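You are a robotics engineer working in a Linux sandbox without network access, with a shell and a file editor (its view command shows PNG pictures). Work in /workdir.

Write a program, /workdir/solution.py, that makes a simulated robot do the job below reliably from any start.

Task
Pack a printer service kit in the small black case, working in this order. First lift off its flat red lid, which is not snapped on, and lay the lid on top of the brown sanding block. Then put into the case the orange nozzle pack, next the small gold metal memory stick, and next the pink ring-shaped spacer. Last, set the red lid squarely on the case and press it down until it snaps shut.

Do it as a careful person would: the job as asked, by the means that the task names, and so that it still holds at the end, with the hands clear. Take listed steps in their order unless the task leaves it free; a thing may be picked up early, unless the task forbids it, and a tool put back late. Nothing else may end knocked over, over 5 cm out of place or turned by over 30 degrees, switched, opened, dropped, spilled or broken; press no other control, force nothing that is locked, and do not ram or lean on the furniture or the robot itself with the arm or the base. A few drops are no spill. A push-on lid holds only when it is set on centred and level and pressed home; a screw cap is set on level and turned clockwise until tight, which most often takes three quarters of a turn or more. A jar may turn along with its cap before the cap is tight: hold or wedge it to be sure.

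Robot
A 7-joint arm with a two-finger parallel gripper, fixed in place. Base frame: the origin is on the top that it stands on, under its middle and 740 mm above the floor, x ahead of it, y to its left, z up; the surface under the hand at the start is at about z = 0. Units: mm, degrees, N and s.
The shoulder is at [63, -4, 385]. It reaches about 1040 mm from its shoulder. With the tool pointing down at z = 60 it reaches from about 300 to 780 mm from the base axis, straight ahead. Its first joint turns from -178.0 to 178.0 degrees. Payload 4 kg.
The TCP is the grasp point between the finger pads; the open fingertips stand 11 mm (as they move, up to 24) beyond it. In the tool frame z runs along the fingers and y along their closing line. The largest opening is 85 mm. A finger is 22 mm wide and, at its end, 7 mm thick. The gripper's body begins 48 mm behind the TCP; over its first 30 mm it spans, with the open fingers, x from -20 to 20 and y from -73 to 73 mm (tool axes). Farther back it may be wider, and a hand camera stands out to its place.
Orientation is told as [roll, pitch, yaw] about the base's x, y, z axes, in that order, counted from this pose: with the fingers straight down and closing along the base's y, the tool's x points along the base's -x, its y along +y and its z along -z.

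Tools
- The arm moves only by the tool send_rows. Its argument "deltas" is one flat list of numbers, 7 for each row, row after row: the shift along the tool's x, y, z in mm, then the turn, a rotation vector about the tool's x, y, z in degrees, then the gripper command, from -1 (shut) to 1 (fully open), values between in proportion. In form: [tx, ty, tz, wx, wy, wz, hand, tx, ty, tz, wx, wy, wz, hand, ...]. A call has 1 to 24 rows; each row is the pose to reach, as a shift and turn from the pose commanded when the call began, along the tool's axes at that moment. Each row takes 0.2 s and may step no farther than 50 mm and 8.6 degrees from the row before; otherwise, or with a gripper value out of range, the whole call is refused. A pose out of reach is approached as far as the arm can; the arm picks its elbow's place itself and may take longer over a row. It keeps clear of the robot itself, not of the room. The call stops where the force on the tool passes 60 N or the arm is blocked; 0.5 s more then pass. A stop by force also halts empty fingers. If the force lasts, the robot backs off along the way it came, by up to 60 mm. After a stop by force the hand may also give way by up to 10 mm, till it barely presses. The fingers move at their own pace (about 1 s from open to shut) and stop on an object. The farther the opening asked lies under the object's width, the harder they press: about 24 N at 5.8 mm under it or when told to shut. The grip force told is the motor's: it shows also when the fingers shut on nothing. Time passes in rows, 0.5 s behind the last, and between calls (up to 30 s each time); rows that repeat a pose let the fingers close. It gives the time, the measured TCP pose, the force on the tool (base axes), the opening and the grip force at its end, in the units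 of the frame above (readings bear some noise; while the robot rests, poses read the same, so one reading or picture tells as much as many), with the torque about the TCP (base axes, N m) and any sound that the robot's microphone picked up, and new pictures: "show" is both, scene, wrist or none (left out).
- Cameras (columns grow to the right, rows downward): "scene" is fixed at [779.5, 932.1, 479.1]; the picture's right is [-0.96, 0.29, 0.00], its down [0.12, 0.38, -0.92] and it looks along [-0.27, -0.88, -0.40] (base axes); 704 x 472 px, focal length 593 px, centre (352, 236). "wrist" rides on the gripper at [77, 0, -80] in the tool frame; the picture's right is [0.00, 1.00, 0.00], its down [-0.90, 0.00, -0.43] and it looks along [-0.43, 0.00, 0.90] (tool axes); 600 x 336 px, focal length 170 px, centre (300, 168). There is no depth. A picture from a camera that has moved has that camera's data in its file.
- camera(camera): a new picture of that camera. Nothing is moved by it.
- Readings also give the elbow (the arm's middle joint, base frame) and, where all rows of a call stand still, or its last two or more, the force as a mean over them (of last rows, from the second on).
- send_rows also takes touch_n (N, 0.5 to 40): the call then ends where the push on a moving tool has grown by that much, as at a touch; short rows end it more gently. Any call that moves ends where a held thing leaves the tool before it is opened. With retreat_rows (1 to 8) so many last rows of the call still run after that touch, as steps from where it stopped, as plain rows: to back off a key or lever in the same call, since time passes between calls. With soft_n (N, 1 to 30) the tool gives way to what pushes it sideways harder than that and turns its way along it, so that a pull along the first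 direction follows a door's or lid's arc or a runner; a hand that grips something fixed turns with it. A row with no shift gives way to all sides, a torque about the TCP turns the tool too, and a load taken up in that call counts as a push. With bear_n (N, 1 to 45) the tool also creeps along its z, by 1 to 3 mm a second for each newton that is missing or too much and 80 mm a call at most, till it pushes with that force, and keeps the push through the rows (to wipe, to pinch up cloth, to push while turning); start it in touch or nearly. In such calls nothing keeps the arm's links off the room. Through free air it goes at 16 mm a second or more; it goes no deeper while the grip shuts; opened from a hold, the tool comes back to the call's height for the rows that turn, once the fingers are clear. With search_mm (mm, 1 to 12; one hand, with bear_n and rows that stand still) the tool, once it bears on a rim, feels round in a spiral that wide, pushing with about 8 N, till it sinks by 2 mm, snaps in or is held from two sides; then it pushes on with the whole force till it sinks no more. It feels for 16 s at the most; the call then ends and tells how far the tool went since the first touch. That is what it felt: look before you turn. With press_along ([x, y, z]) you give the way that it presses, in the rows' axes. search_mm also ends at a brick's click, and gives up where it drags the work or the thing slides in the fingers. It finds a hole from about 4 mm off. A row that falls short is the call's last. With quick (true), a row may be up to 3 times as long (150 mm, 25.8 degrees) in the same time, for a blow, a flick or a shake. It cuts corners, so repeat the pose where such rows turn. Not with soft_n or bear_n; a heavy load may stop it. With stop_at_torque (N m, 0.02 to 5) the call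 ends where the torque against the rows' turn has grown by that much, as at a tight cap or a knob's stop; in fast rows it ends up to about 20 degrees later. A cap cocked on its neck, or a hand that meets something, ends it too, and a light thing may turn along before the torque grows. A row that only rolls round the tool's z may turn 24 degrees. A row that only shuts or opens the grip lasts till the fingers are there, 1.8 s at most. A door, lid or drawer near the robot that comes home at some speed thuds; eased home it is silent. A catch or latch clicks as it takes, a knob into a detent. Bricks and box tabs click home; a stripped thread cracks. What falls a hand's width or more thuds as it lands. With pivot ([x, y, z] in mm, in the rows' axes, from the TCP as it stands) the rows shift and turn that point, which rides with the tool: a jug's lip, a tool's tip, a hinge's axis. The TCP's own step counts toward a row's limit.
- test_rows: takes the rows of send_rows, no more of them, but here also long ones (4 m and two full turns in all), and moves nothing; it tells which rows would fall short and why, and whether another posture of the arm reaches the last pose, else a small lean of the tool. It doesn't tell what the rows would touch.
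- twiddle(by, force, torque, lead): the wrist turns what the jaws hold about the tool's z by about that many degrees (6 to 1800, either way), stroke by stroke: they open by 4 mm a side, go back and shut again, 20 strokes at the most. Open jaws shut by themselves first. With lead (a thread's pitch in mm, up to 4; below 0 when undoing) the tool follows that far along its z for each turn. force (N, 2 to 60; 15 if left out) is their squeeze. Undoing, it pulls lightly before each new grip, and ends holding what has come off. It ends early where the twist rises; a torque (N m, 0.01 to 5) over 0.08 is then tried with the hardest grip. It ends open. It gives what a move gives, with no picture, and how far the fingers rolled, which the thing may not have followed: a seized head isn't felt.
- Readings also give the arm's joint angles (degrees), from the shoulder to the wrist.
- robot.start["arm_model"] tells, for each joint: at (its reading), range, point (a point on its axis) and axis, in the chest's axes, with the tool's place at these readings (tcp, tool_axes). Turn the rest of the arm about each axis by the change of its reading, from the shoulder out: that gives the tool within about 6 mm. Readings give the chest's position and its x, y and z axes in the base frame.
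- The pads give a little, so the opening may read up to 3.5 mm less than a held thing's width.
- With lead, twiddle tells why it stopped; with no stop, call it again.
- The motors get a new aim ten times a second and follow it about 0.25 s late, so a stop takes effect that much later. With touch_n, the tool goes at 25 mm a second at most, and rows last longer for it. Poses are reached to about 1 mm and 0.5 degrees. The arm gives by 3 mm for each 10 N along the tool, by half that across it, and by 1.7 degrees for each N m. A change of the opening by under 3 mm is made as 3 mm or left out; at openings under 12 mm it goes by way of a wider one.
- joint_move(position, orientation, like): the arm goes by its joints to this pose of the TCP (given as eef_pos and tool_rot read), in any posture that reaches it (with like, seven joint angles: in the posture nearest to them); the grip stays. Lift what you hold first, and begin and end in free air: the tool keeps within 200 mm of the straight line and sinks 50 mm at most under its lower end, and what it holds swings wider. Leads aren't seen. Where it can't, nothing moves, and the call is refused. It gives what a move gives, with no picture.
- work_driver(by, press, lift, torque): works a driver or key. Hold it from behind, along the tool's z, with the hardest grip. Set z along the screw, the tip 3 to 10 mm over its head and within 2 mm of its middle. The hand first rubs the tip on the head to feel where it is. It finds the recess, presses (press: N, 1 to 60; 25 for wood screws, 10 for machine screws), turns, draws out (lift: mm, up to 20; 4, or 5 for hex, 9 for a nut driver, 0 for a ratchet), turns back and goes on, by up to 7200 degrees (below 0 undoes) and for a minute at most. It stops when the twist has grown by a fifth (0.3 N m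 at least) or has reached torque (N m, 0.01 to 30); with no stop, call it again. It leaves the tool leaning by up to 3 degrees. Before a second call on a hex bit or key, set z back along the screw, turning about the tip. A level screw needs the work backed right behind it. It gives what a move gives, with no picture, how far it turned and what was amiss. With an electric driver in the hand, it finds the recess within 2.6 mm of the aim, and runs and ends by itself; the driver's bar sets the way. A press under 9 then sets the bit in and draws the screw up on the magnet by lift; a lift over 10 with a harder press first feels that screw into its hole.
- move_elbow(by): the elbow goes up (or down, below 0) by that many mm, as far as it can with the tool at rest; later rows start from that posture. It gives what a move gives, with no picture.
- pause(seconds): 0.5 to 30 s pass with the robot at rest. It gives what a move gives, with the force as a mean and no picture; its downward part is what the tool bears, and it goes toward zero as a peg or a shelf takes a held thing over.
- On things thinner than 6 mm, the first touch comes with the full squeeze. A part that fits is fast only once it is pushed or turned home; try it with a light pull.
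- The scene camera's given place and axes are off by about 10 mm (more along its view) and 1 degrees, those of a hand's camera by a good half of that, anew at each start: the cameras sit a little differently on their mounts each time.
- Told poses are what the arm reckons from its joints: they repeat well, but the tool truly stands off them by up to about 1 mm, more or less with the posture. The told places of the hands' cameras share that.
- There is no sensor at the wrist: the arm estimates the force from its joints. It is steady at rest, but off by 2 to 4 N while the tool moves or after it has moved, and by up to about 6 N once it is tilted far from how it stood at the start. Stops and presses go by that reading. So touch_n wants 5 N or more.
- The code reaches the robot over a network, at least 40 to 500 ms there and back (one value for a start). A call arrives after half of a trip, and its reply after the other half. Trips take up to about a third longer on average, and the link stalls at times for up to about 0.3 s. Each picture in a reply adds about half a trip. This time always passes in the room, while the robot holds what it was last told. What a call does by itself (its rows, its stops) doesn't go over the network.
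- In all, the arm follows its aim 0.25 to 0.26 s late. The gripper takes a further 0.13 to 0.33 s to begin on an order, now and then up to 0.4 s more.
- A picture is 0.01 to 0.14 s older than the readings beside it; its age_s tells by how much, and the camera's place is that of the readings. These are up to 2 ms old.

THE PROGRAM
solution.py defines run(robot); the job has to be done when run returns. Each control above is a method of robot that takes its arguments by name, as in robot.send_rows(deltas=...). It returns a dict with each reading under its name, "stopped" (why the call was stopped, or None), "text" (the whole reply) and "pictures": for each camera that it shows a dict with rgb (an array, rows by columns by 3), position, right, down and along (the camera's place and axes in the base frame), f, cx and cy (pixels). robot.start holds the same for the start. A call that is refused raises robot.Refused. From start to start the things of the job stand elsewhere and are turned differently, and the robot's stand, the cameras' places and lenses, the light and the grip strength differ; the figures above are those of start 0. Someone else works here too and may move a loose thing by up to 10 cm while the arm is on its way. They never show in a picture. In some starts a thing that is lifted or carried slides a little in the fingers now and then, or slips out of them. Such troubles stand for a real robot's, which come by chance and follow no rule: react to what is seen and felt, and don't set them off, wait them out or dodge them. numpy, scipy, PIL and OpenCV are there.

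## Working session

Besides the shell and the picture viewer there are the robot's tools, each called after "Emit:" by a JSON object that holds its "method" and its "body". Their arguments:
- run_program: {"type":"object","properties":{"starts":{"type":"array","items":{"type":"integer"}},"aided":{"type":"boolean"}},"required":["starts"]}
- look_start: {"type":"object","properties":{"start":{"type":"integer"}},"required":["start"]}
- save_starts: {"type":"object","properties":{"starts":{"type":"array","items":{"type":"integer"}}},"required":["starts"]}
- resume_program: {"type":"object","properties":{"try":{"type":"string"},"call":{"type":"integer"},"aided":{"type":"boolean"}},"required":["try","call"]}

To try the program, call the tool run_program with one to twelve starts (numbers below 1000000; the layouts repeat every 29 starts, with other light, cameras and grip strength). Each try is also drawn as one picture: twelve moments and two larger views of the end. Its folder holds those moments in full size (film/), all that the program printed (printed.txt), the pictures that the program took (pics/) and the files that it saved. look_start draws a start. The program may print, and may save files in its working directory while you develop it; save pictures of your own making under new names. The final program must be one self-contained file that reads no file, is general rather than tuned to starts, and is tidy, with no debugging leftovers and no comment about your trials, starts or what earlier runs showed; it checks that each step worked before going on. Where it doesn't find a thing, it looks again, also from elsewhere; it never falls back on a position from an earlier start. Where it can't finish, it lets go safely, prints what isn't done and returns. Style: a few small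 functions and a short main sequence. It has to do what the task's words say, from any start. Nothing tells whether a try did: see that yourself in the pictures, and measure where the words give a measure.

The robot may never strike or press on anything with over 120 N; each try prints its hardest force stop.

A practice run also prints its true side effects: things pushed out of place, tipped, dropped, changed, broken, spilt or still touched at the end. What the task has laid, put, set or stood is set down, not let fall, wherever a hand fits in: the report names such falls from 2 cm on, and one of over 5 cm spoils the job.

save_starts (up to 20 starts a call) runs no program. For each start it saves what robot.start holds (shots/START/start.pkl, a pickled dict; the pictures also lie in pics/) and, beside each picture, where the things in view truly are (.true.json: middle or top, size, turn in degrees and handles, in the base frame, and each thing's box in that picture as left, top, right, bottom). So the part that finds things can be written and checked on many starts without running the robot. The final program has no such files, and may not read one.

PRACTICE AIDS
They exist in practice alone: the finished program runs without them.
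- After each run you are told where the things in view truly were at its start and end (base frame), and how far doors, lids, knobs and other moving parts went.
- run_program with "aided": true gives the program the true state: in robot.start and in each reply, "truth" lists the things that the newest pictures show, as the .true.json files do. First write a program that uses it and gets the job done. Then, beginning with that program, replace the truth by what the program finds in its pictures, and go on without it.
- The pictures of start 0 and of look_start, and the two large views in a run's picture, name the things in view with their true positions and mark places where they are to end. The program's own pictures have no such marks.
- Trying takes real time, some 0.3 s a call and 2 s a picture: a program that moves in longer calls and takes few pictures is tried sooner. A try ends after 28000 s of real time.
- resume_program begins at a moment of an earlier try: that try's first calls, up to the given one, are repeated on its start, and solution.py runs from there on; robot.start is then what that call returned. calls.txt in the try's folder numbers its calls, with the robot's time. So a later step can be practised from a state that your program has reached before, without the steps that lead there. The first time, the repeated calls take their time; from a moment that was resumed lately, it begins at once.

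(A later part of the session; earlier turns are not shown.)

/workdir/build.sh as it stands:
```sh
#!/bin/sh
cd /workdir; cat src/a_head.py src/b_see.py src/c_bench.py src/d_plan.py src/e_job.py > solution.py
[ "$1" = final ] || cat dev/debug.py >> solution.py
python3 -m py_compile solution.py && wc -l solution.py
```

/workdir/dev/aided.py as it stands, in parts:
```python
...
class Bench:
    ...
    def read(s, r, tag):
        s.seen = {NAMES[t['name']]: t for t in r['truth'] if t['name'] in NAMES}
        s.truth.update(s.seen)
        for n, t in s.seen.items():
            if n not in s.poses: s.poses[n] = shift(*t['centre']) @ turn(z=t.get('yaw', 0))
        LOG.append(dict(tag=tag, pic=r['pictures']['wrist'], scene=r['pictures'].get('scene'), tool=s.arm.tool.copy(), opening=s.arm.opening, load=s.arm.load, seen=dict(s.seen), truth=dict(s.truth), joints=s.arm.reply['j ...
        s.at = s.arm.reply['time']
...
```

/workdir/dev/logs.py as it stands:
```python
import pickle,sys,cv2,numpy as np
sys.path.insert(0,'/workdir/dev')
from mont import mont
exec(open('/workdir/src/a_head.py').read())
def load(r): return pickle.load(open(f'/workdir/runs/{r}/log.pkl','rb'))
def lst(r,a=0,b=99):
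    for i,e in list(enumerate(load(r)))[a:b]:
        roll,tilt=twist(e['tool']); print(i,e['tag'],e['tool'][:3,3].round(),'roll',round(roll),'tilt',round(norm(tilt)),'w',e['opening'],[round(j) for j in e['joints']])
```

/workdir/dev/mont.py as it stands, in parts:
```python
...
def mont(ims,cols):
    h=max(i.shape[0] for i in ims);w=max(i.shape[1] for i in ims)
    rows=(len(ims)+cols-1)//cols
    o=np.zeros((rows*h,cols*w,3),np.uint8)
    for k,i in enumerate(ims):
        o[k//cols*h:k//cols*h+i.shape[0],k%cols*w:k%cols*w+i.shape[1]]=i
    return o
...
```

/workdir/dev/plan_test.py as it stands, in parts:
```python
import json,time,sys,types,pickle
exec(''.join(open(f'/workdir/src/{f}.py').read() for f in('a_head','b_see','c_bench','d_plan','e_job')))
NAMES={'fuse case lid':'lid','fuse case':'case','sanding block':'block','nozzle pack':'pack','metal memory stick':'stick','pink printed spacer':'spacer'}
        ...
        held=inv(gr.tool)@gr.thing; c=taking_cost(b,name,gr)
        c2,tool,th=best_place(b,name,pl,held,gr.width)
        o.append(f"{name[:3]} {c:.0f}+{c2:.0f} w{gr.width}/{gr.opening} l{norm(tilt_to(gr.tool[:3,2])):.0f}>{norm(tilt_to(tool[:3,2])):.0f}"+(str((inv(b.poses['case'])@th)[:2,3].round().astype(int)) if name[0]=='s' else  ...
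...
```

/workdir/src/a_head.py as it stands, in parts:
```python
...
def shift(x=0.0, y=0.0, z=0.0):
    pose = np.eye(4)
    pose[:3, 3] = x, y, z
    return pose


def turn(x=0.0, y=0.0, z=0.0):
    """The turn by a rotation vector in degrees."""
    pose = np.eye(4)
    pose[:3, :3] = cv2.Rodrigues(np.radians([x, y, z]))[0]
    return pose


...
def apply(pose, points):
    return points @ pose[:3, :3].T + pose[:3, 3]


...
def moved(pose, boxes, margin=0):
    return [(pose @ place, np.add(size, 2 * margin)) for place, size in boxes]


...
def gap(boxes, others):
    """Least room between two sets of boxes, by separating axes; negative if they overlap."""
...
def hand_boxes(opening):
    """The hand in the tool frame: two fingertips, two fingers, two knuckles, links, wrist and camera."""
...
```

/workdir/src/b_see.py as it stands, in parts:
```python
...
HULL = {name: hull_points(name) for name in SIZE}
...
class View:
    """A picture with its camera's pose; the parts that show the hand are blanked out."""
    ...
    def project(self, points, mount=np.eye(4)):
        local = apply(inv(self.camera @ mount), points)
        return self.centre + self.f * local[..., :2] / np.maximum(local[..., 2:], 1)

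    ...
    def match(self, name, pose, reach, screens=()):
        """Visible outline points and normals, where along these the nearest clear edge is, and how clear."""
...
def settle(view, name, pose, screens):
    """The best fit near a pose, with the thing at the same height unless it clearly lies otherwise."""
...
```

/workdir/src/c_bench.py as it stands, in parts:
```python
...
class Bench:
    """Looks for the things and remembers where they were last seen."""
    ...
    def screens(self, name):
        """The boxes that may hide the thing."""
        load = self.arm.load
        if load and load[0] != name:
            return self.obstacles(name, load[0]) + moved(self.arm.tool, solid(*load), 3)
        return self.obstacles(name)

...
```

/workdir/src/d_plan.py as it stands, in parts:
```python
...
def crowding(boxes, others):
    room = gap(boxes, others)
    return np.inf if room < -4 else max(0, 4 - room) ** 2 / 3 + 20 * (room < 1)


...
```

```bash
cd /workdir; python3 - <<'E'
import re
p='src/d_plan.py'; s=open(p).read()
s=s.replace("    room = gap(boxes, others)\n","    room = gap(boxes, others) if others else np.inf\n")
open(p,'w').write(s)
p='dev/plan_test.py'; s=open(p).read()
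s=s.replace("c2,tool,th=best_place","del b.poses[name]; c2,tool,th=best_place")
open(p,'w').write(s)
E
OMP_NUM_THREADS=1 timeout 550 python3 dev/plan_test.py
```

```text
[[0.0, 0.0, -0.0, 2.16], [0.0, -0.0, -0.0, -0.1], [0.0, -0.0, 0.0, -1.42]] 0.0
0 lid 1+0 w62/82 l8>8|pac 1+2 w40/60 l42>10|sti 1+2 w16/36 l0>0[20  0]|spa 1+1 w22/42 l12>0[-20   0]|lid 1+1 w62/82 l8>8 1s
[[0.0, 0.0, 0.0, 13.07], [0.0, -0.0, 0.0, -0.08], [-0.0, 0.0, 0.0, -6.34]] 0.0
1 lid 1+0 w62/82 l8>8|pac 1+2 w40/60 l42>10|sti 0+2 w16/36 l0>0[-20   0]|spa 1+1 w22/42 l12>0[20  0]|lid 1+1 w62/82 l8>8 1s
[[0.0, 0.0, 0.0, 4.67], [0.0, -0.0, 0.0, 1.19], [-0.0, 0.0, 0.0, -2.1]] 0.0
2 lid 0+0 w62/82 l0>0|pac 0+1 w40/60 l42>10|sti 0+1 w16/36 l0>0[-20   0]|spa 1+2 w22/42 l12>0[20  0]|lid 0+0 w62/82 l0>0 1s
3 lid 1+0 w62/82 l16>16|pac 0+1 w40/60 l42>10|sti 0+2 w16/36 l0>0[-20   0]|spa 1+1 w22/42 l12>0[20  0]|lid 1+0 w62/82 l16>16 1s
4 lid 1+0 w62/82 l0>0|pac 2+1 w40/60 l26>26|sti 4+3 w16/36 l15>0[-20   0]|spa 1+2 w22/42 l12>0[20  0]|lid 0+1 w62/82 l0>0 1s
5 lid 0+1 w62/82 l0>0|pac 1+1 w40/60 l50>2|sti 2+3 w50/70 l0>0[-7  0]|spa 1+40 w22/42 l24>0[-20  10]|lid 1+0 w62/82 l0>0 2s
6 lid 0+0 w62/82 l0>0|pac 0+1 w40/60 l42>10|sti 0+2 w16/36 l0>0[-20   0]|spa 1+2 w22/42 l12>0[20  0]|lid 0+0 w62/82 l0>0 1s
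7 lid 1+0 w62/82 l8>8|pack NONE|sti 0+2 w16/36 l0>0[-20   0]|spa 1+2 w22/42 l12>0[20  0]|lid 1+0 w62/82 l8>8 1s
8 lid 1+0 w62/82 l16>16|pac 2+2 w40/60 l26>26|sti 1+2 w16/36 l0>0[-20   0]|spa 1+1 w22/42 l12>0[20  0]|lid 1+1 w62/82 l16>16 2s
9 lid 1+0 w62/82 l0>0|pac 4+2 w40/60 l42>10|sti 0+2 w16/36 l0>0[20  0]|spa 1+1 w22/42 l12>0[-20   0]|lid 0+1 w62/82 l0>0 1s
10 lid 0+1 w62/82 l0>0|pac 0+1 w40/60 l42>10|sti 1+1 w16/36 l0>0[-20   0]|spa 1+2 w22/42 l12>0[20  0]|lid 1+0 w62/82 l0>0 1s
11 lid 0+0 w62/82 l0>0|pac 2+1 w40/60 l34>18|sti 1+1 w16/36 l0>0[-20   0]|spa 1+2 w22/42 l12>0[20  0]|lid 0+0 w62/82 l0>0 1s
12 lid 1+2 w62/82 l16>16|pac 1+1 w40/60 l42>10|sti 1+1 w16/36 l0>0[-20   0]|spa 1+2 w22/42 l12>0[20  0]|lid 1+0 w62/82 l16>16 1s
13 lid 1+0 w62/82 l0>0|pac 5+2 w40/60 l42>10|sti 1+2 w16/36 l0>0[-20   0]|spa 1+1 w22/42 l12>0[20  0]|lid 0+1 w62/82 l0>0 1s
14 lid 1+1 w62/82 l0>0|pac 1+2 w40/60 l34>18|sti 1+2 w16/36 l0>0[-20   0]|spa 1+2 w22/42 l12>0[20  0]|lid 1+1 w62/82 l0>0 1s
15 lid 0+0 w62/82 l0>0|pac 2+1 w40/60 l18>34|sti 2+1 w16/36 l0>0[-20   0]|spa 1+2 w22/42 l12>0[20  0]|lid 0+0 w62/82 l0>0 2s
16 lid 1+1 w62/82 l8>8|pac 1+2 w40/60 l34>18|sti 1+2 w16/36 l0>0[-20   0]|spa 1+2 w22/42 l12>0[20  0]|lid 1+0 w62/82 l8>8 2s
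17 lid 0+1 w62/82 l8>8|pac 1+2 w40/60 l34>18|sti 1+1 w16/36 l0>0[20  0]|spa 0+2 w22/42 l12>0[-20   0]|lid 1+0 w62/82 l8>8 1s
18 lid 1+0 w62/82 l8>8|pac 0+1 w40/60 l42>10|sti 0+1 w16/36 l0>0[20  0]|spa 1+2 w22/42 l12>0[-20   0]|lid 1+0 w62/82 l8>8 1s
19 lid 1+1 w62/82 l0>0|pac 1+1 w40/60 l42>10|sti 0+2 w16/36 l0>0[20  0]|spa 1+2 w22/42 l12>0[-20   0]|lid 1+1 w62/82 l0>0 1s
20 lid 0+0 w62/82 l0>0|pac 0+1 w40/60 l42>10|sti 1+1 w16/36 l0>0[20  0]|spa 1+2 w22/42 l12>0[-20   0]|lid 1+0 w62/82 l0>0 1s
21 lid 0+1 w62/82 l0>0|pac 1+1 w40/60 l42>10|sti 0+2 w16/36 l0>0[-20   0]|spa 1+2 w22/42 l12>0[20  0]|lid 1+0 w62/82 l0>0 1s
22 lid 1+0 w62/82 l16>16|pac 2+1 w40/60 l26>26|sti 1+2 w16/36 l15>0[-20   0]|spa 1+2 w22/42 l12>0[20  0]|lid 1+0 w62/82 l16>16 1s
23 lid 1+0 w62/82 l8>8|pac 1+1 w40/60 l42>10|sti 2+3 w16/36 l15>0[-20   0]|spa 1+2 w22/42 l12>0[20  0]|lid 1+0 w62/82 l8>8 1s
24 lid 0+2 w62/82 l0>0|pac 3+1 w40/60 l26>26|sti 1+2 w16/36 l0>0[-20   0]|spa 0+2 w22/42 l12>0[20  0]|lid 2+0 w62/70 l0>0 1s
25 lid 1+0 w62/82 l16>16|pac 2+1 w40/60 l26>26|sti 0+1 w16/36 l0>0[-20   0]|spa 1+2 w22/42 l12>0[20  0]|lid 1+0 w62/82 l16>16 1s
26 lid 1+0 w62/82 l0>0|pac 0+2 w40/60 l42>10|sti 0+2 w16/36 l0>0[-20   0]|spa 1+1 w22/42 l12>0[20  0]|lid 0+1 w62/82 l0>0 1s
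27 lid 1+0 w62/82 l8>8|pac 2+1 w40/60 l26>26|sti 1+2 w16/36 l0>0[-20   0]|spa 0+2 w22/42 l12>0[20  0]|lid 1+0 w62/82 l8>8 2s
28 lid 1+0 w62/82 l0>0|pac 1+2 w40/60 l42>10|sti 0+2 w16/36 l0>0[-20   0]|spa 0+1 w22/42 l12>0[20  0]|lid 0+1 w62/82 l0>0 2s
```

```bash
cd /workdir; ./build.sh
```

```text
996 solution.py
```

Emit:
{"method": "run_program", "body": {"starts": [0,1], "aided": true}}

```text
start 0: the program ran to its end; ended at 359 s after 193 calls; force stops 1, the hardest at 60 N; side effects: none; picture: runs/012_start0/film.png
truly, at the start (base frame, mm): fuse case lid middle [525.0, 41.0, 67.0], turned 84.0 degrees; sanding block middle [407.0, 170.0, 15.0], turned 138.0 degrees; nozzle pack middle [810.0, 228.0, 9.0], turned 35.0 degrees; fuse case middle [525.0, 40.0, 30.0], turned 84.0 degrees; metal memory stick middle [355.0, 53.0, 3.0], turned -91.0 degrees; pink printed spacer middle [647.0, 414.0, 10.0], turned -1.0 degrees; sponge middle [250.0, 100.0, 16.0]
truly, at the end (base frame, mm): fuse case lid middle [527.0, 43.0, 66.0], turned 84.0 degrees; sanding block middle [407.0, 170.0, 15.0], turned 138.0 degrees; fuse case middle [527.0, 43.0, 30.0], turned 83.0 degrees; pink printed cube middle [588.0, -88.0, 13.0], turned 116.0 degrees; steel tweezers middle [434.0, -80.0, 4.0], turned 166.0 degrees; tweezer leaf middle [437.0, -86.0, 4.0], turned to -0.0 degrees (shut 0.0, open 4.0); grey printed bracket middle [490.0, -152.0, 18.0], turned -32.0 degrees; blue printed gear middle [585.0, -150.0, 10.0], turned 79.0 degrees; green printed cube middle [710.0, -65.0, 13.0], turned -143.0 degrees; blue printed hook middle [651.0, -123.0, 8.0], turned -106.0 degrees; stuck first layer middle [750.0, 90.0, 9.0], turned 180.0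 degrees; spare build plate middle [750.0, 90.0, 3.0], turned 180.0 degrees; ruler middle [750.0, -15.0, 2.0], turned 180.0 degrees; cross screwdriver middle [480.0, -220.0, 15.0], turned -178.0 degrees; white printed spacer middle [698.0, -166.0, 10.0], turned 42.0 degrees; sponge middle [250.0, 100.0, 16.0]
truly, parts that move: tweezer leaf turns from 0 (shut) to 4 (open) degrees: -0 at the start, -0 to -0 on the way, -0 at the end; glass cleaner bottle trigger turns from 0 (shut) to 20 (open) degrees: -0 at the start, -0 to -0 on the way, -0 at the end
69 RETRY the hand was stopped on its way
87 RETRY the hand was stopped on its way
106 RETRY the hand was stopped on its way
197 RETRY the pack slipped out
end 359 snapped True cpu 30

start 1: the program ran to its end; ended at 281 s after 173 calls; force stops 0; side effects: none; picture: runs/012_start1/film.png
truly, at the start (base frame, mm): fuse case lid middle [363.0, 228.0, 67.0], turned -57.0 degrees; sanding block middle [381.0, 68.0, 15.0], turned -62.0 degrees; nozzle pack middle [708.0, 428.0, 9.0], turned 170.0 degrees; fuse case middle [362.0, 228.0, 30.0], turned -57.0 degrees; metal memory stick middle [414.0, 406.0, 3.0], turned -171.0 degrees; pink printed spacer middle [470.0, 124.0, 10.0], turned 34.0 degrees; steel tweezers middle [434.0, -30.0, 4.0], turned 166.0 degrees; tweezer leaf middle [437.0, -36.0, 4.0], turned to -0.0 degrees (shut 0.0, open 4.0); pink printed cube middle [588.0, -38.0, 13.0], turned 116.0 degrees; grey printed bracket middle [490.0, -102.0, 18.0], turned -32.0 degrees; sponge middle [250.0, 150.0, 16.0]; blue printed gear middle [585.0, -100.0, 10.0], turned 79.0 degrees; cross screwdriver middle [480.0, -170.0, 15.0], turned -178.0 degrees; wire brush middle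 [300.0, -118.0, 20.0], turned -179.0 degrees; blue printed hook middle [651.0, -73.0, 8.0], turned -106.0 degrees; green printed cube middle [710.0, -15.0, 13.0], turned -143.0 degrees
truly, at the end (base frame, mm): fuse case lid middle [364.0, 227.0, 67.0], turned -57.0 degrees; sanding block middle [381.0, 68.0, 15.0], turned -62.0 degrees; fuse case middle [364.0, 227.0, 30.0], turned -57.0 degrees; sponge middle [250.0, 150.0, 16.0]; tweezer leaf middle [437.0, -36.0, 4.0], turned to -0.0 degrees (shut 0.0, open 4.0); steel tweezers middle [434.0, -30.0, 4.0], turned 166.0 degrees; pink printed cube middle [588.0, -38.0, 13.0], turned 116.0 degrees; grey printed bracket middle [490.0, -102.0, 18.0], turned -32.0 degrees; wire brush middle [300.0, -118.0, 20.0], turned -179.0 degrees; microfibre cloth middle [23.0, 55.0, 3.0], its own corners [[174.0, 222.0, 3.0], [-142.0, 205.0, 4.0], [-128.0, -111.0, 3.0], [190.0, -96.0, 5.0]], 100% lying open; blue printed gear middle [585.0, -100.0, 10.0], turned 79.0 degrees; stuck first layer middle [750.0, 140.0, 9.0], turned 180.0 degrees; spare build plate middle [750.0, 140.0, 3.0], turned 180.0 degrees; cross screwdriver middle [480.0, -170.0, 15.0], turned -178.0 degrees
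truly, parts that move: tweezer leaf turns from 0 (shut) to 4 (open) degrees: -0 at the start, -0 to -0 on the way, -0 at the end
110 RETRY the fingers missed the pack
151 not spotted case pic 33
151 not spotted case pic 33
207 not spotted stick pic 43
end 281 snapped True cpu 18
```

```bash
cd /workdir; cut -c1-190 runs/012_start0/events.txt | sed -n 1,130p
```

```text
8 #1 joint_move [423.4, 339.9, 259.6] [43, 28, 0, 100, 1, 42, -5] w85.0 F[0.2, -1.5, 0.6] None None
pic 0 wrist
pic 1 wrist
pic 2 scene
12 #5 joint_move [491.6, 133.5, 272.4] [35, 32, 1, 96, 28, 63, -46] w85.0 F[-2.0, -0.6, 0.6] None None
pic 3 wrist
12 fit lid 0.98 [-3.9, 0.3, 0.0] moved 6
14 #7 joint_move [504.7, 91.7, 173.9] [29, 41, 0, 103, 37, 48, -52] w85.0 F[-2.4, -1.1, 1.3] None None
pic 4 wrist
14 fit lid 0.78 [-4.0, 0.2, 0.0] moved 0
14 confirm lid [524.  36.  67.] True pic 4
18 #9 joint_move [440.7, 35.0, 239.5] [4, 14, -2, 137, 9, 5, -10] w85.0 F[1.7, -3.1, 0.2] None None
pic 5 wrist
18 fit lid 0.97 [-4.4, -1.0, 0.0] moved 1
25 #11 joint_move [520.3, 40.9, 196.8] [5, 35, 0, 100, 0, 44, 100] w85.0 F[0.3, -0.9, 0.6] None None
pic 6 wrist
25 fit lid 0.8 [0.4, -3.2, 0.0] moved 6
36 #13 joint_move [521.0, 41.6, 196.6] [7, 35, 3, 100, -2, 44, -99] w85.0 F[0.6, -1.5, 0.7] None None
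pic 7 wrist
36 fit lid 0.89 [-0.2, 3.1, 0.0] moved 5
42 #15 joint_move [546.8, 43.4, 215.0] [4, 42, -1, 82, 1, 66, -1] w85.0 F[-0.4, -1.9, 2.6] None None
pic 8 wrist
42 fit lid 0.75 [-5.8, -0.2, 0.0] moved 2
45 #17 joint_move [520.7, 40.8, 136.9] [4, 41, -1, 103, 1, 36, -2] w85.0 F[0.4, -1.3, 2.6] None None
pic 9 wrist
45 fit lid 0.8 [-3.8, -0.6, 3.5] moved 4
45 mount [ 0.1 -4.4  1. ]
pic 10 wrist
pic 11 scene
49 #21 joint_move [412.4, 226.3, 238.6] [40, 32, 0, 97, 11, 61, -23] w85.0 F[-0.8, -2.8, 0.5] None None
pic 12 wrist
49 fit block 0.73 [-0.5, 1.5, 0.0] moved 1
52 #23 joint_move [409.7, 199.7, 131.2] [38, 42, 0, 106, 15, 43, -26] w85.0 F[-0.1, -0.5, 2.0] None None
pic 13 wrist
52 fit block 0.62 [0.8, 0.1, 0.0] moved 2
52 confirm block [406. 171.  15.] True pic 13
pic 14 wrist
pic 15 scene
57 #27 joint_move [695.5, 250.9, 219.6] [31, 48, -1, 77, 38, 40, -43] w85.0 F[-0.6, -0.6, 0.1] None None
pic 16 wrist
57 fit pack 0.87 [-1.7, -0.7, 1.1] moved 18
59 #29 joint_move [750.5, 244.9, 113.7] [28, 62, 0, 67, 38, 34, -41] w85.0 F[0.0, -2.7, 1.7] None None
pic 17 wrist
59 fit pack 0.86 [-0.9, -0.9, 1.1] moved 1
59 confirm pack [807. 214.  22.] True pic 17
pic 18 wrist
pic 19 scene
64 #33 send_rows [750.8, 244.1, 134.4] [28, 60, 0, 67, 37, 36, -40] w85.0 F[0.5, -1.6, -1.8] None None
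67 #34 joint_move [722.3, -108.9, 120.8] [-9, 52, -1, 89, 7, 12, -15] w85.0 F[0.6, -1.3, 0.4] None None
69 #35 joint_move [559.2, -376.5, 146.7] [-35, 46, 1, 106, -16, -7, 4] w85.0 F[0.0, -2.2, -0.5] the arm was blocked; the commanded pose is now the measured one None
69 RETRY the hand was stopped on its way
70 #36 send_rows [559.3, -376.1, 146.7] [-36, 46, 1, 106, -16, -7, 4] w85.0 F[0.0, -2.4, -0.4] None None
73 #37 joint_move [631.1, 49.4, 196.7] [4, 37, 0, 103, -8, 18, -1] w85.0 F[-1.0, -2.3, 0.9] None None
76 #38 joint_move [423.5, 339.7, 260.1] [42, 28, -2, 100, 3, 42, -7] w85.0 F[-0.1, -0.3, 2.2] None None
pic 20 wrist
pic 21 wrist
pic 22 scene
83 #42 joint_move [590.6, 40.3, 207.3] [0, 32, -2, 111, -14, 15, 5] w85.0 F[-1.0, -2.1, 0.6] None None
86 #43 joint_move [446.5, -370.0, 173.8] [-41, 36, -1, 121, -31, -11, 18] w85.0 F[-0.1, -1.4, 0.9] None None
87 #44 joint_move [402.5, -407.0, 171.4] [-46, 37, -1, 122, -35, -14, 20] w85.0 F[1.1, -2.2, 0.2] the force on the tool passed its limit at 60 N (the readings are from after the stop); the c
87 RETRY the hand was stopped on its way
88 #45 send_rows [402.5, -407.1, 171.3] [-46, 37, 0, 122, -35, -14, 20] w85.0 F[0.7, -2.0, -0.1] None None
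91 #46 joint_move [594.3, 13.7, 205.5] [0, 32, 1, 111, -19, 14, 9] w85.0 F[0.6, -2.0, 0.9] None None
94 #47 joint_move [423.1, 339.5, 260.1] [43, 28, -1, 100, 2, 42, -6] w85.0 F[-0.7, -2.1, 0.2] None None
pic 23 wrist
pic 24 wrist
pic 25 scene
102 #51 joint_move [591.0, 40.9, 208.4] [0, 32, -2, 110, -15, 16, 6] w85.0 F[1.1, -0.7, 1.6] None None
104 #52 joint_move [447.9, -368.3, 174.3] [-40, 36, 1, 121, -30, -11, 16] w85.0 F[1.3, -3.4, 0.6] None None
106 #53 joint_move [390.9, -411.9, 170.6] [-46, 37, 0, 123, -35, -16, 20] w85.0 F[-0.9, -1.8, 1.3] the arm was blocked; the commanded pose is now the measured one None
106 RETRY the hand was stopped on its way
107 #54 send_rows [392.0, -411.0, 171.5] [-46, 37, 0, 123, -35, -16, 20] w85.0 F[-0.9, -1.7, 1.4] None None
110 #55 joint_move [593.2, 9.5, 204.4] [-1, 32, 0, 112, -17, 13, 7] w85.0 F[-0.4, -1.7, 0.7] None None
113 #56 joint_move [423.4, 340.2, 260.3] [44, 28, 0, 100, 2, 42, -6] w85.0 F[0.5, -1.7, 1.4] None None
pic 26 wrist
pic 27 wrist
pic 28 scene
121 #60 joint_move [352.8, 89.5, 206.3] [34, 32, 0, 113, 21, 58, -52] w85.0 F[-0.7, -0.8, 1.5] None None
pic 29 wrist
121 fit stick 0.51 [-1.0, -3.5, 0.0] moved 70
124 #62 joint_move [364.7, 95.7, 114.5] [32, 43, -1, 117, 26, 41, -47] w85.0 F[-1.0, -1.8, 1.5] None None
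pic 30 wrist
124 fit stick 0.54 [-0.4, -1.5, 0.0] moved 2
124 confirm stick [324. -13.   3.] True pic 30
pic 31 wrist
pic 32 scene
128 #66 joint_move [567.9, 369.4, 229.3] [40, 42, 0, 81, 12, 42, -17] w85.0 F[-1.1, -2.8, 0.7] None None
pic 33 wrist
128 fit spacer 0.97 [-0.0, -0.3, 0.0] moved 33
130 #68 joint_move [610.6, 401.4, 123.5] [39, 56, 0, 74, 13, 33, -16] w85.0 F[2.8, -2.5, 0.9] None None
pic 34 wrist
130 fit spacer 0.99 [0.2, -0.6, 0.0] moved 0
130 confirm spacer [636. 382.  10.] True pic 34
130 grip lid (62, 82, 0.3, array([524.,  42.,  82.]), 8)
132 #70 send_rows [610.1, 401.7, 123.6] [39, 56, 0, 75, 13, 32, -16] w82.2 F[1.6, -1.9, 1.1] None None
137 #71 joint_move [524.4, 41.6, 131.6] [9, 43, -2, 100, 14, 39, 63] w82.2 F[-0.9, -2.1, 1.1] None None
pic 35 wrist
137 fit lid 0.75 [-0.3, 0.9, 0.0] moved 1
137 grip lid (62, 82, 0.3, array([525.,  43.,  82.]), 8)
138 #73 send_rows [524.6, 41.9, 131.6] [9, 43, -2, 100, 14, 39, 63] w82.2 F[-1.0, -1.9, 1.0] None None
140 #74 send_rows [524.7, 42.9, 131.9] [10, 44, -1, 100, 14, 40, 62] w82.2 F[-0.2, -2.9, 0.9] None None
143 #75 send_rows [524.9, 43.8, 82.2] [10, 49, -1, 100, 15, 34, 61] w82.2 F[-0.5, -1.1, 0.9] None None
145 #76 send_rows [524.9, 43.9, 82.4] [10, 49, -1, 100, 15, 34, 61] w61.9 F[-0.5, -1.2, 1.1] None None
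146 #77 send_rows [525.2, 44.1, 116.1] [9, 45, -2, 100, 14, 38, 62] w61.9 F[-0.4, -1.6, -0.9] None None
153 #78 joint_move [476.2, 242.8, 106.3] [26, 48, 1, 96, -12, 40, -58] w61.9 F[1.3, -1.0, 2.3] None None
pic 36 wrist
153 load lid [ 0.7  0.7 21.4] [1.1, -2.3, 1.0]
153 fit block 0.44 [0.2, -2.7, 0.0] moved 3
153 not spotted block pic 36
153 fit block 0.44 [0.2, -2.7, 0.0] moved 3
153 not spotted block pic 36
pic 37 wrist
pic 38 scene
157 #82 send_rows [475.8, 242.7, 113.7] [26, 47, 1, 96, -12, 40, -58] w61.9 F[-0.3, -0.6, 1.1] None None
160 #83 joint_move [451.9, 135.7, 259.8] [27, 29, -1, 99, 14, 61, -13] w61.9 F[1.1, -1.5, -0.6] None None
pic 39 wrist
160 fit block 0.69 [-1.0, 2.0, 0.0] moved 3
162 #85 joint_move [448.6, 111.0, 152.4] [25, 39, 1, 107, 17, 42, -15] w61.9 F[0.2, -1.3, 3.2] None None
pic 40 wrist
162 fit block 0.64 [-0.1, 1.7, 0.0] moved 1
162 confirm block [408. 170.  15.] True pic 40
165 #87 joint_move [410.0, 170.5, 112.1] [20, 41, 1, 114, -17, 31, -47] w61.9 F[0.4, -1.3, 1.1] None None
pic 41 wrist
165 load lid [ 1.5  0.6 23.3] [1.0, -1.5, 0.9]
165 fit block 0.27 [8.0, 0.4, 0.0] moved 8
165 not spotted block pic 41
167 #89 send_rows [409.5, 169.5, 114.4] [15, 42, -2, 112, -19, 34, -42] w61.9 F[-0.2, -0.2, 0.2] None None
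171 #90 send_rows [410.2, 169.3, 59.8] [14, 50, -3, 112, -20, 28, -40] w61.9 F[0.1, -2.3, 2.1] stopped in row 16: the force on the tool changed by as much as was asked; the commanded pose no
172 #91 send_rows [410.2, 169.3, 59.8] [14, 50, -3, 112, -20, 28, -41] w67.9 F[0.1, -1.7, 1.0] None None
174 #92 send_rows [409.7, 168.6, 114.7] [16, 42, -1, 112, -19, 35, -43] w67.9 F[-0.4, 0.2, -0.1] None None
```

View /workdir/runs/012_start0/film.png

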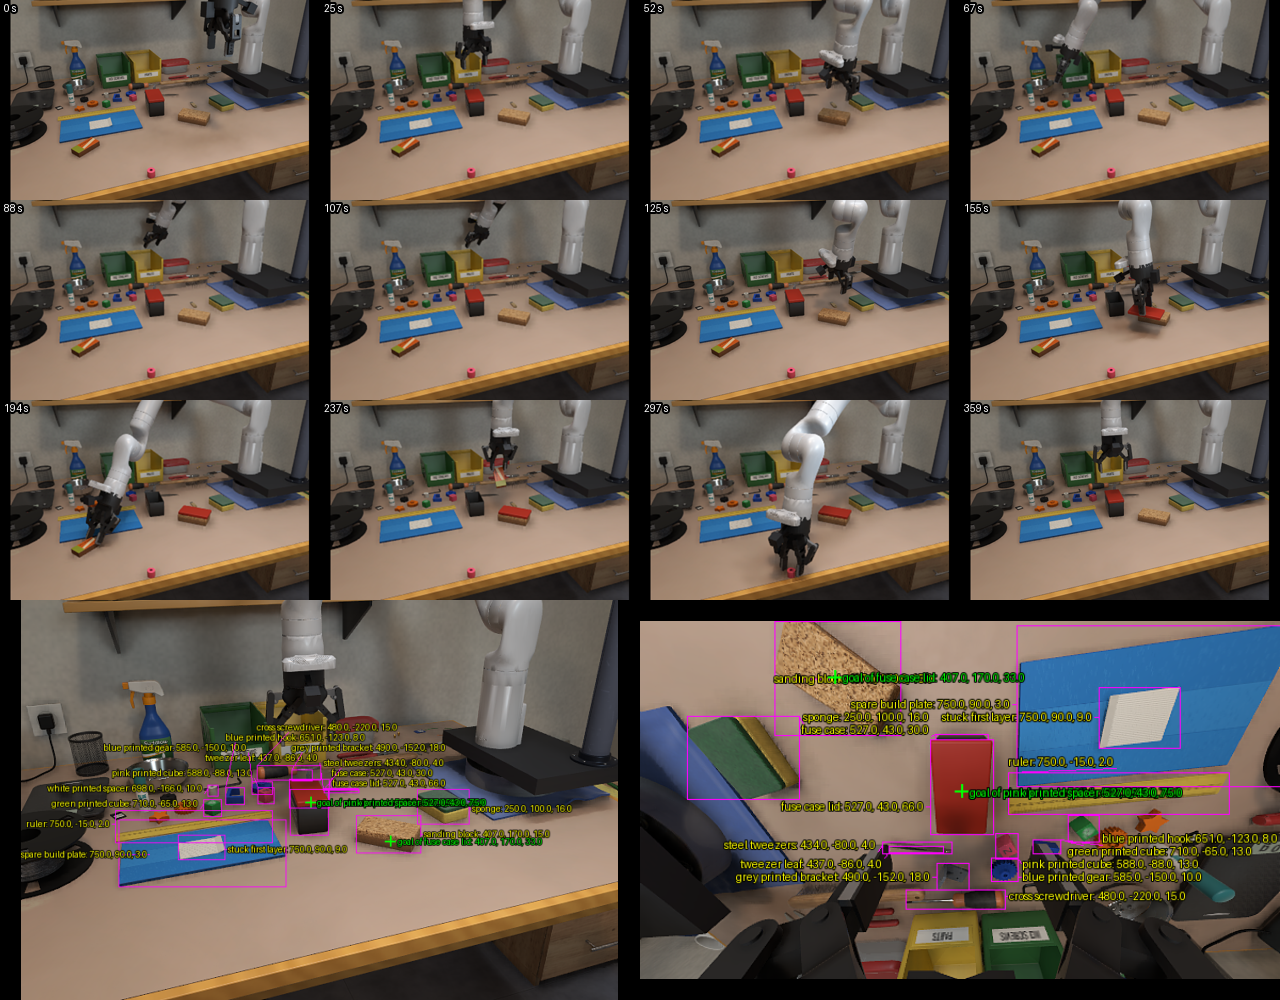

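```bash
cd /workdir; cat > dev/sector.py <<'E'
import json,pickle,numpy as np
NAMES={'fuse case':'case','sanding block':'block','nozzle pack':'pack','metal memory stick':'stick','pink printed spacer':'spacer'}
b=lambda p:np.degrees(np.arctan2(p[1],p[0]))
for s in range(40):
    d=pickle.load(open(f'shots/{s}/start.pkl','rb')); h=np.array(d['eef_pos']); T=json.load(open(f'shots/{s}/pics/000_scene.true.json'))['things']
    T+=json.load(open(f'shots/{s}/pics/000_wrist.true.json'))['things']
    D={t['name']:t for t in T}
    r=D.get('ruler') or D.get('spare build plate')
    print(s,h.round(), round(b(h)), 'table',r and r.get('yaw'), ' '.join(f"{NAMES[n]} {b(D[n]['centre'])-b(h):.0f}/{np.hypot(*D[n]['centre'][:2]):.0f}" for n in NAMES if n in D), np.round(d['pictures']['scene']['position']))
E
python3 dev/sector.py; cut -c1-170 runs/012_start0/events.txt | sed -n '131,$p' | grep -v '#'
```

```text
0 [424. 340. 314.] 39 table None case -34/527 block -16/441 pack -23/841 stick -30/359 spacer -6/768 [780. 932. 479.]
1 [453.  83. 353.] 10 table None case 22/428 block -0/387 pack 21/827 stick 34/580 spacer 4/486 [-322.  470.  501.]
2 [433. 238. 294.] 29 table 180.0 case -1/440 block -21/531 pack 9/501 stick 33/508 spacer 6/685 [-365.  384.  322.]
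3 [438.  88. 381.] 11 table None case -25/455 block -59/300 pack -43/520 stick -11/598 spacer -2/439 [ 810. -712.  404.]
4 [450. 100. 382.] 13 table None case -27/430 block -33/539 pack -21/728 stick 7/291 spacer -17/597 [1018.  501.  356.]
5 [487.  32. 321.] 4 table None case 29/454 block 13/478 pack 19/880 stick 32/520 spacer 43/706 [-52. 840. 439.]
6 [553. -15. 336.] -2 table None case 40/578 block 19/484 pack 29/776 stick 56/644 spacer 43/796 [ 61. 886. 445.]
7 [426. 307. 381.] 36 table None case -15/572 block -18/381 pack -17/895 stick 27/442 spacer -0/739 [-25. 844. 495.]
8 [  66. -455.  358.] -82 table None case 17/581 block 5/280 pack 24/740 stick 37/706 spacer 40/464 [1009. -589.  514.]
9 [ 466. -128.  333.] -15 table None case 34/608 block 28/435 pack 42/804 stick 51/451 spacer 42/636 [-188.  566.  532.]
10 [478. -17. 327.] -2 table None case 30/481 block 10/524 pack 41/651 stick 53/545 spacer 40/517 [1130.  286.  375.]
11 [292. 355. 342.] 51 table None case -29/436 block -49/533 pack -22/740 stick -10/452 spacer -23/641 [-186.  678.  374.]
12 [ 534. -100.  319.] -11 table None case 40/515 block 5/297 pack 39/849 stick 77/366 spacer 51/459 [866. 897. 491.]
13 [539. -71. 360.] -7 table None case 38/460 block 20/442 pack 38/846 stick 50/344 spacer 37/662 [-194.  713.  409.]
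14 [461. 290. 328.] 32 table 180.0 case -6/421 block -18/565 pack 3/690 stick 35/336 spacer 11/582 [1123.   60.  366.]
15 [208. 382. 315.] 62 table None case -30/531 block -50/540 pack -22/580 stick -34/390 spacer -3/455 [357. 943. 371.]
16 [346. 261. 274.] 37 table None case 1/569 block -14/409 pack -9/652 stick 23/468 spacer 9/721 [1474.  157.  521.]
17 [186. 438. 346.] 67 table None case -35/445 block -55/424 pack -56/527 stick -0/355 spacer 3/451 [1001.  164.  466.]
18 [475. 211. 380.] 24 table None case 1/552 block -4/407 pack 11/786 stick 13/603 spacer 22/339 [1154.   43.  499.]
19 [358. 268. 291.] 37 table None case -9/427 block -8/591 pack -16/937 stick 13/591 spacer 5/585 [-152.  804.  346.]
20 [280. 353. 279.] 52 table None case -27/512 block -37/488 pack -13/568 stick 9/516 spacer -9/451 [1047.   81.  314.]
21 [326. 272. 314.] 40 table None case -1/577 block -19/499 pack -7/893 stick 3/457 spacer 11/492 [-97. 897. 543.]
22 [532. -81. 329.] -9 table None case -27/532 block -44/276 pack -2/665 stick 51/307 spacer -19/578 [173. 710. 492.]
23 [507. 210. 329.] 23 table 180.0 case 11/538 block -5/400 pack 0/891 stick 20/547 spacer 34/437 [-52. 894. 534.]
24 [215. 407. 330.] 62 table None case -21/528 block -27/469 pack -33/640 stick 5/377 spacer -24/758 [976. 734. 445.]
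25 [ 321. -439.  308.] -54 table 90.0 case -21/468 block -35/253 pack -9/602 stick 6/460 spacer 4/708 [  399. -1096.   432.]
26 [486.  84. 364.] 10 table None case 12/593 block 0/444 pack 21/840 stick 58/507 spacer 21/425 [ 680. 1043.  390.]
27 [537.  85. 339.] 9 table 180.0 case 14/532 block 13/374 pack 26/665 stick 39/639 spacer 47/544 [ 77. 946. 443.]
28 [429. 164. 363.] 21 table None case 7/461 block -13/531 pack 6/870 stick 43/479 spacer 33/470 [-266.  740.  371.]
29 [457.  54. 368.] 7 table None case -2/527 block 16/441 pack 9/841 stick 2/359 spacer 26/768 [1214. -135.  477.]
30 [413. 354. 334.] 41 table None case -8/428 block -31/387 pack -9/827 stick 4/580 spacer -26/486 [1252.  491.  351.]
31 [479.  -7. 314.] -1 table None case 29/440 block 9/531 pack 39/501 stick 63/508 spacer 36/685 [196. 919. 439.]
32 [ 431. -330.  352.] -37 table 135.0 case 24/455 block -10/300 pack 6/520 stick 38/598 spacer 47/439 [1318.  349.  558.]
33 [443. 109. 314.] 14 table None case -28/430 block -35/539 pack -22/728 stick 5/291 spacer -19/597 [ 14. 567. 474.]
34 [496. 224. 357.] 24 table 180.0 case 9/454 block -8/478 pack -1/880 stick 12/520 spacer 23/706 [-86. 814. 417.]
35 [541.  54. 343.] 6 table None case 33/578 block 12/484 pack 22/776 stick 48/644 spacer 36/796 [-147.  651.  492.]
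36 [ 526. -138.  282.] -15 table None case 36/572 block 32/381 pack 33/895 stick 77/442 spacer 50/739 [1316. -111.  439.]
37 [ 472. -351.  336.] -37 table None case -28/581 block -40/280 pack -21/740 stick -8/706 spacer -5/464 [1037. -359.  523.]
38 [ 547. -152.  284.] -16 table None case 35/608 block 28/435 pack 42/804 stick 51/451 spacer 42/636 [262. 916. 479.]
39 [462. 287. 354.] 32 table None case -4/481 block -24/524 pack 7/651 stick 19/544 spacer 6/517 [-67. 798. 402.]
pic 42 wrist
174 fit lid 0.88 [0.2, -1.9, 0.0] moved 1
174 grip pack (40, 60, 0.0, array([775., 205.,  32.]), 37)
pic 43 wrist
185 fit pack 0.88 [-0.8, -1.7, 1.1] moved 1
185 grip pack (40, 60, 0.0, array([775., 203.,  32.]), 37)
197 RETRY the pack slipped out
pic 44 wrist
pic 45 scene
pic 46 wrist
208 fit pack 0.83 [-1.0, -1.3, 2.1] moved 18
pic 47 wrist
210 fit pack 0.86 [0.6, -1.8, 2.1] moved 2
210 confirm pack [742. 210.  25.] True pic 47
210 grip pack (40, 60, 0.0, array([708., 205.,  33.]), 37)
pic 48 wrist
220 fit pack 0.8 [-0.4, -2.3, 2.1] moved 1
220 grip pack (40, 60, 0.0, array([708., 203.,  33.]), 37)
pic 49 wrist
238 load pack [20.5 -0.  43.3] [0.0, 0.5, 1.0]
238 fit case 0.98 [-0.4, 0.9, -0.0] moved 0
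pic 50 wrist
240 load pack [20.9 -0.  43.5] [0.4, 0.7, 0.6]
240 fit case 0.68 [-0.7, 0.8, -0.0] moved 0
pic 51 wrist
251 fit case 0.98 [-0.9, 0.9, -0.0] moved 4
251 fit pack 0.89 [-0.7, -0.9, 0.0] moved 19
251 grip stick (16, 36, 0.0, array([355.,  52.,  25.]), 0)
pic 52 wrist
256 fit stick 0.5 [-0.6, -2.8, 0.0] moved 1
256 grip stick (16, 36, 0.0, array([354.,  50.,  25.]), 0)
pic 53 wrist
270 load stick [ 0.7 -0.  22.4] [-0.2, -1.8, -0.5]
270 fit case 0.98 [0.5, 0.3, -0.0] moved 1
pic 54 wrist
272 load stick [ 0.7 -0.  22.4] [-0.6, -1.8, -0.1]
272 fit case 0.96 [-0.5, 0.6, -0.0] moved 1
pic 55 wrist
281 fit case 0.96 [-0.3, -0.1, -0.0] moved 1
281 fit stick 0.62 [-0.7, -1.5, 0.0] moved 2
281 grip spacer (22, 42, 0.5, array([645., 411.,  33.]), 12)
pic 56 wrist
289 fit spacer 0.61 [-0.6, -1.4, 0.0] moved 1
289 grip spacer (22, 42, 0.5, array([644., 410.,  33.]), 12)
pic 57 wrist
304 load spacer [-0.3  0.1 23.1] [0.0, -0.8, 0.3]
304 fit case 0.78 [-0.1, -1.7, -0.0] moved 2
pic 58 wrist
306 load spacer [ 0.6  0.4 22.8] [0.6, -1.0, 0.3]
306 fit case 0.79 [-0.2, -0.1, -0.0] moved 2
pic 59 wrist
315 fit case 0.74 [-0.6, -0.3, -0.0] moved 1
315 fit spacer 0.72 [-1.0, -0.2, 0.0] moved 4
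315 grip lid (62, 82, 0.3, array([407., 171.,  51.]), 8)
pic 60 wrist
321 fit lid 0.83 [0.1, -1.7, 0.0] moved 0
321 grip lid (62, 82, 0.3, array([407., 171.,  51.]), 8)
pic 61 wrist
337 load lid [ 2.  -0.  13.3] [-0.0, 1.5, 0.9]
337 fit case 0.95 [0.0, 0.7, -0.0] moved 1
pic 62 wrist
339 load lid [ 2.5 -0.4 13.3] [-0.0, 1.8, 1.4]
339 fit case 0 [-1.0, 0.9, -0.0] moved 1
339 not spotted case pic 62
pic 63 wrist
346 fit lid 0.96 [-0.0, 1.0, 0.7] moved 2
pic 64 wrist
359 fit lid 0.97 [-0.3, 1.1, 1.7] moved 1
```

```bash
cd /workdir; cat dev/ov.py dev/mont.py; cat dev/ev.py | head -50; grep -E "stick|RETRY|spotted" runs/012_start1/events.txt | cut -c1-150
```

```text
import sys; sys.path.insert(0,'/workdir/dev')
from ev import *
def overlay(pic,v,name,pose,scr=(),S=440,text='',pad=10):
    px=v.project(apply(pose,HULL[name])); c=(px.min(0)+px.max(0))/2; r=max(np.ptp(px,axis=0))/2+pad; k=S/2/r
    A=np.array([[k,0,S/2-c[0]*k],[0,k,S/2-c[1]*k]])
    im=cv2.warpAffine(pic['rgb'][...,::-1].copy(),A,(S,S),flags=cv2.INTER_CUBIC)
    im=(255*(im/255.)**.8).astype(np.uint8)
    p,n,d,w=v.match(name,pose,2,scr); q=v.project(apply(pose,p))
    for a,m,dd in zip(q,n,d):
        b=a+m*(dd-a@m)
        cv2.circle(im,tuple(((a-c)*k+S/2).astype(int)),2 if S>300 else 1,(0,255,0),-1); cv2.circle(im,tuple(((b-c)*k+S/2).astype(int)),1,(255,0,255),-1)
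    cv2.putText(im,text,(3,14),0,.45,(0,255,255),1)
    return im
if __name__=='__main__':
    ims=[]
    for run,name,tag,k in [(r,'case',t,k) for r,t,k in (('008_start1','held pack',0),('008_start19','held lid',2),('008_start8','held lid',2),('008_start12','held pack',0),('008_start1','pack',1),('008_start9','held stick',0),('008_start17','held lid',2),('008_start4','held pack',0))]+[(r,'block','held lid',0) for r in RUNS[1:5]]:
        e=[e for e in load(run) if e['tag']==tag]; e=e[min(k,len(e)-1)]; v=mkview(e,run); T=tpose(e['truth'][name]); scr=screens(e,name)
        P=refine(v,name,T,shift(*T[:3,3]),FLAT,scr)
        ims.append(overlay(e['pic'],v,name,P,scr,text=f"{run} {(inv(T)@P)[:2,3].round(1)} {np.round(evidence(v,name,P,scr),2)}"))
    cv2.imwrite('/tmp/a.png',mont(ims,4))
import sys,pickle,numpy as np,cv2
def mont(ims,cols):
    h=max(i.shape[0] for i in ims);w=max(i.shape[1] for i in ims)
    rows=(len(ims)+cols-1)//cols
    o=np.zeros((rows*h,cols*w,3),np.uint8)
    for k,i in enumerate(ims):
        o[k//cols*h:k//cols*h+i.shape[0],k%cols*w:k%cols*w+i.shape[1]]=i
    return o
if __name__=='__main__':
    cam=sys.argv[1]; ims=[]
    for s in sys.argv[3:]:
        d=pickle.load(open(f'shots/{s}/start.pkl','rb'))
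        i=d['pictures'][cam]['rgb'][...,::-1].copy(); cv2.putText(i,s,(5,20),0,.7,(0,255,255),2); ims.append(i)
    cv2.imwrite(sys.argv[2],mont(ims,2 if cam=='scene' else 3))
import sys,time; sys.path.insert(0,'/workdir/dev')
from logs import *
exec(open('/workdir/src/b_see.py').read())
RUNS=['007_start25']+[f'008_start{s}' for s in (1,2,3,4,5,8,9,12,17,19,22,24)]
MOUNT=pickle.load(open('/workdir/dev/mounts.pkl','rb'))
def tpose(t): return shift(*t['centre'])@turn(z=t.get('yaw',0))
GAMMA=1.5
def mkview(e,run):
    return View(e['pic'],nudge(MOUNT[run]),[(p,s+2) for p,s in moved(e['tool'],hand_boxes(e['opening'])[:7])])
def walls(pose):
    x, y, z = np.array(SIZE["case"]) / 2
    return moved(pose,[box((side * x, side * (x - WALL)), (-y, y), (-z, z)) for side in (-1, 1)]+[box((-x, x), (side * y, side * (y - WALL)), (-z, z)) for side in (-1, 1)])
def screens(e,name):
    B=[(e['tool']@e['load'][1],np.array(SIZE[e['load'][0]])+5)] if e['load'] and e['load'][0]!=name else []
    for n,t in e['truth'].items():
        if n==name or (e['load'] and e['load'][0]==n): continue
        B+=walls(tpose(t)) if n=='case' else [(tpose(t),np.array(SIZE[n],float))]
    return B
FLAT=np.array([30,30,.01,.01,.01,30])
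def detect(v,name,place,scr):
    L=SIZE[name][0]; pose=shift(*place[:2],place[2]-SIZE[name][2]/2)
    pose=scan(v,name,pose,shift(*pose[:3,3]),.35*L,range(0,360 if name=="stick" else 180,10) if name!="spacer" else [0])
    pose=scan(v,name,pose,shift(*pose[:3,3]),.08*L,range(-8,9,2) if name!="spacer" else [0])
    pose=refine(v,name,pose,shift(*pose[:3,3]),FLAT,scr)
    return pose,evidence(v,name,pose,scr)
def one(run):
    out=[]
    for i,e in enumerate(load(run)):
        v=mkview(e,run)
        for name,t in e['truth'].items():
            if (e['load'] and e['load'][0]==name) or t.get('tilt',0)>3: continue
            T=tpose(t); scr=screens(e,name); vis=evidence(v,name,T,scr)[0] if name in e['seen'] else 0
            res=[]
            for place in patches(v,name,T[2,3]+SIZE[name][2]/2):
                P,ev=detect(v,name,place,scr); res.append((P,ev,norm(P[:3,3]-v.camera[:3,3])))
            out.append(dict(run=run,i=i,tag=e['tag'],name=name,T=T,vis=vis,dist=norm(T[:3,3]-v.camera[:3,3]),res=res))
    return out
if __name__=='__main__':
    from multiprocessing import Pool
    import os; cv2.setNumThreads(1); t=time.time()
    with Pool(os.cpu_count()) as p: R=sum(p.map(one,RUNS),[])
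    pickle.dump(R,open('/tmp/ev.pkl','wb')); print(os.cpu_count(),time.time()-t)
53 fit stick 0.71 [0.7, 1.4, 0.0] moved 17
55 fit stick 0.59 [1.7, 0.8, 0.0] moved 1
55 confirm stick [432. 406.   3.] True pic 20
110 RETRY the fingers missed the pack
151 not spotted case pic 33
151 not spotted case pic 33
170 grip stick (16, 36, 0.0, array([416., 407.,  25.]), 0)
178 fit stick 0.61 [0.9, 0.7, 0.0] moved 1
178 grip stick (16, 36, 0.0, array([415., 407.,  25.]), 0)
196 load stick [ 1.3  0.  22.8] [0.4, 0.6, 0.0]
198 load stick [ 1.3  0.  22.8] [0.0, 0.8, -0.1]
207 fit stick 0.43 [-1.4, 3.6, 0.0] moved 2
207 not spotted stick pic 43
213 fit stick 0.71 [-0.6, 1.7, 0.0] moved 1
215 fit stick 0.68 [-7.1, 11.5, 0.0] moved 12
215 confirm stick [352. 245.  25.] True pic 47
262 not spotted case pic 54
```

```bash
cd /workdir; cat > dev/lib.py <<'E'
import sys,time,pickle,json,glob,types,os
sys.path.insert(0,'/workdir/dev')
from mont import mont
exec(''.join(open(f'/workdir/src/{f}.py').read() for f in('a_head','b_see','c_bench','d_plan','e_job')))
cv2.setNumThreads(1)
NAMES={'fuse case lid':'lid','fuse case':'case','sanding block':'block','nozzle pack':'pack','metal memory stick':'stick','pink printed spacer':'spacer'}
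def load(run): return pickle.load(open(f'/workdir/runs/{run}/log.pkl','rb'))
def tpose(t): return shift(*t['centre'])@turn(z=t.get('yaw',0))
def mkview(e,mount=None):
    if e['tag']=='scene': return View(e['pic'])
    return View(e['pic'],e['mount'] if mount is None else mount,moved(e['tool'],hand_boxes(e['opening'])[:7],1))
def mkbench(e):
    arm=types.SimpleNamespace(tool=e['tool'],opening=e['opening'],load=e['load']); b=Bench(arm); b.poses=dict(e['poses']); b.mount=e['mount']; b.view=mkview(e); return b
def overlay(pic,v,name,pose,scr=(),S=300,text='',pad=10,marks=True):
    px=v.project(apply(pose,HULL[name])); c=(px.min(0)+px.max(0))/2; r=max(np.ptp(px,axis=0))/2+pad; k=S/2/r
    A=np.array([[k,0,S/2-c[0]*k],[0,k,S/2-c[1]*k]])
    im=cv2.warpAffine(pic['rgb'][...,::-1].copy(),A,(S,S),flags=cv2.INTER_CUBIC)
    if marks:
        p,n,d,w=v.match(name,pose,2,scr); q=v.project(apply(pose,p))
        for a,m,dd in zip(q,n,d):
            b=a+m*(dd-a@m)
            cv2.circle(im,tuple(((a-c)*k+S/2).astype(int)),1,(0,255,0),-1); cv2.circle(im,tuple(((b-c)*k+S/2).astype(int)),1,(255,0,255),-1)
    cv2.putText(im,text,(3,14),0,.42,(0,255,255),1)
    return im
E
cat > /tmp/t.py <<'E'
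import sys; sys.path.insert(0,'/workdir/dev')
from lib import *
ims=[]
for run,ks in (('012_start0',(29,30,52,55)),('012_start1',(19,20,39,43,46,47))):
    L=load(run)
    for k in ks:
        e=L[k]; b=mkbench(e); t=e['truth']['stick']; T=tpose(t)
        f=settle(b.view,'stick',T,b.screens('stick'))
        ims.append(overlay(e['pic'],b.view,'stick',f.pose,b.screens('stick'),text=f"{run[4:]} {k} {f.score:.2f} {(inv(T)@f.pose)[:2,3].round(1)}",pad=12))
        ims.append(overlay(e['pic'],b.view,'stick',f.pose,pad=12,marks=False))
cv2.imwrite('/tmp/a.png',mont(ims,4))
E
python3 /tmp/t.py
```

```text
(no output)
```

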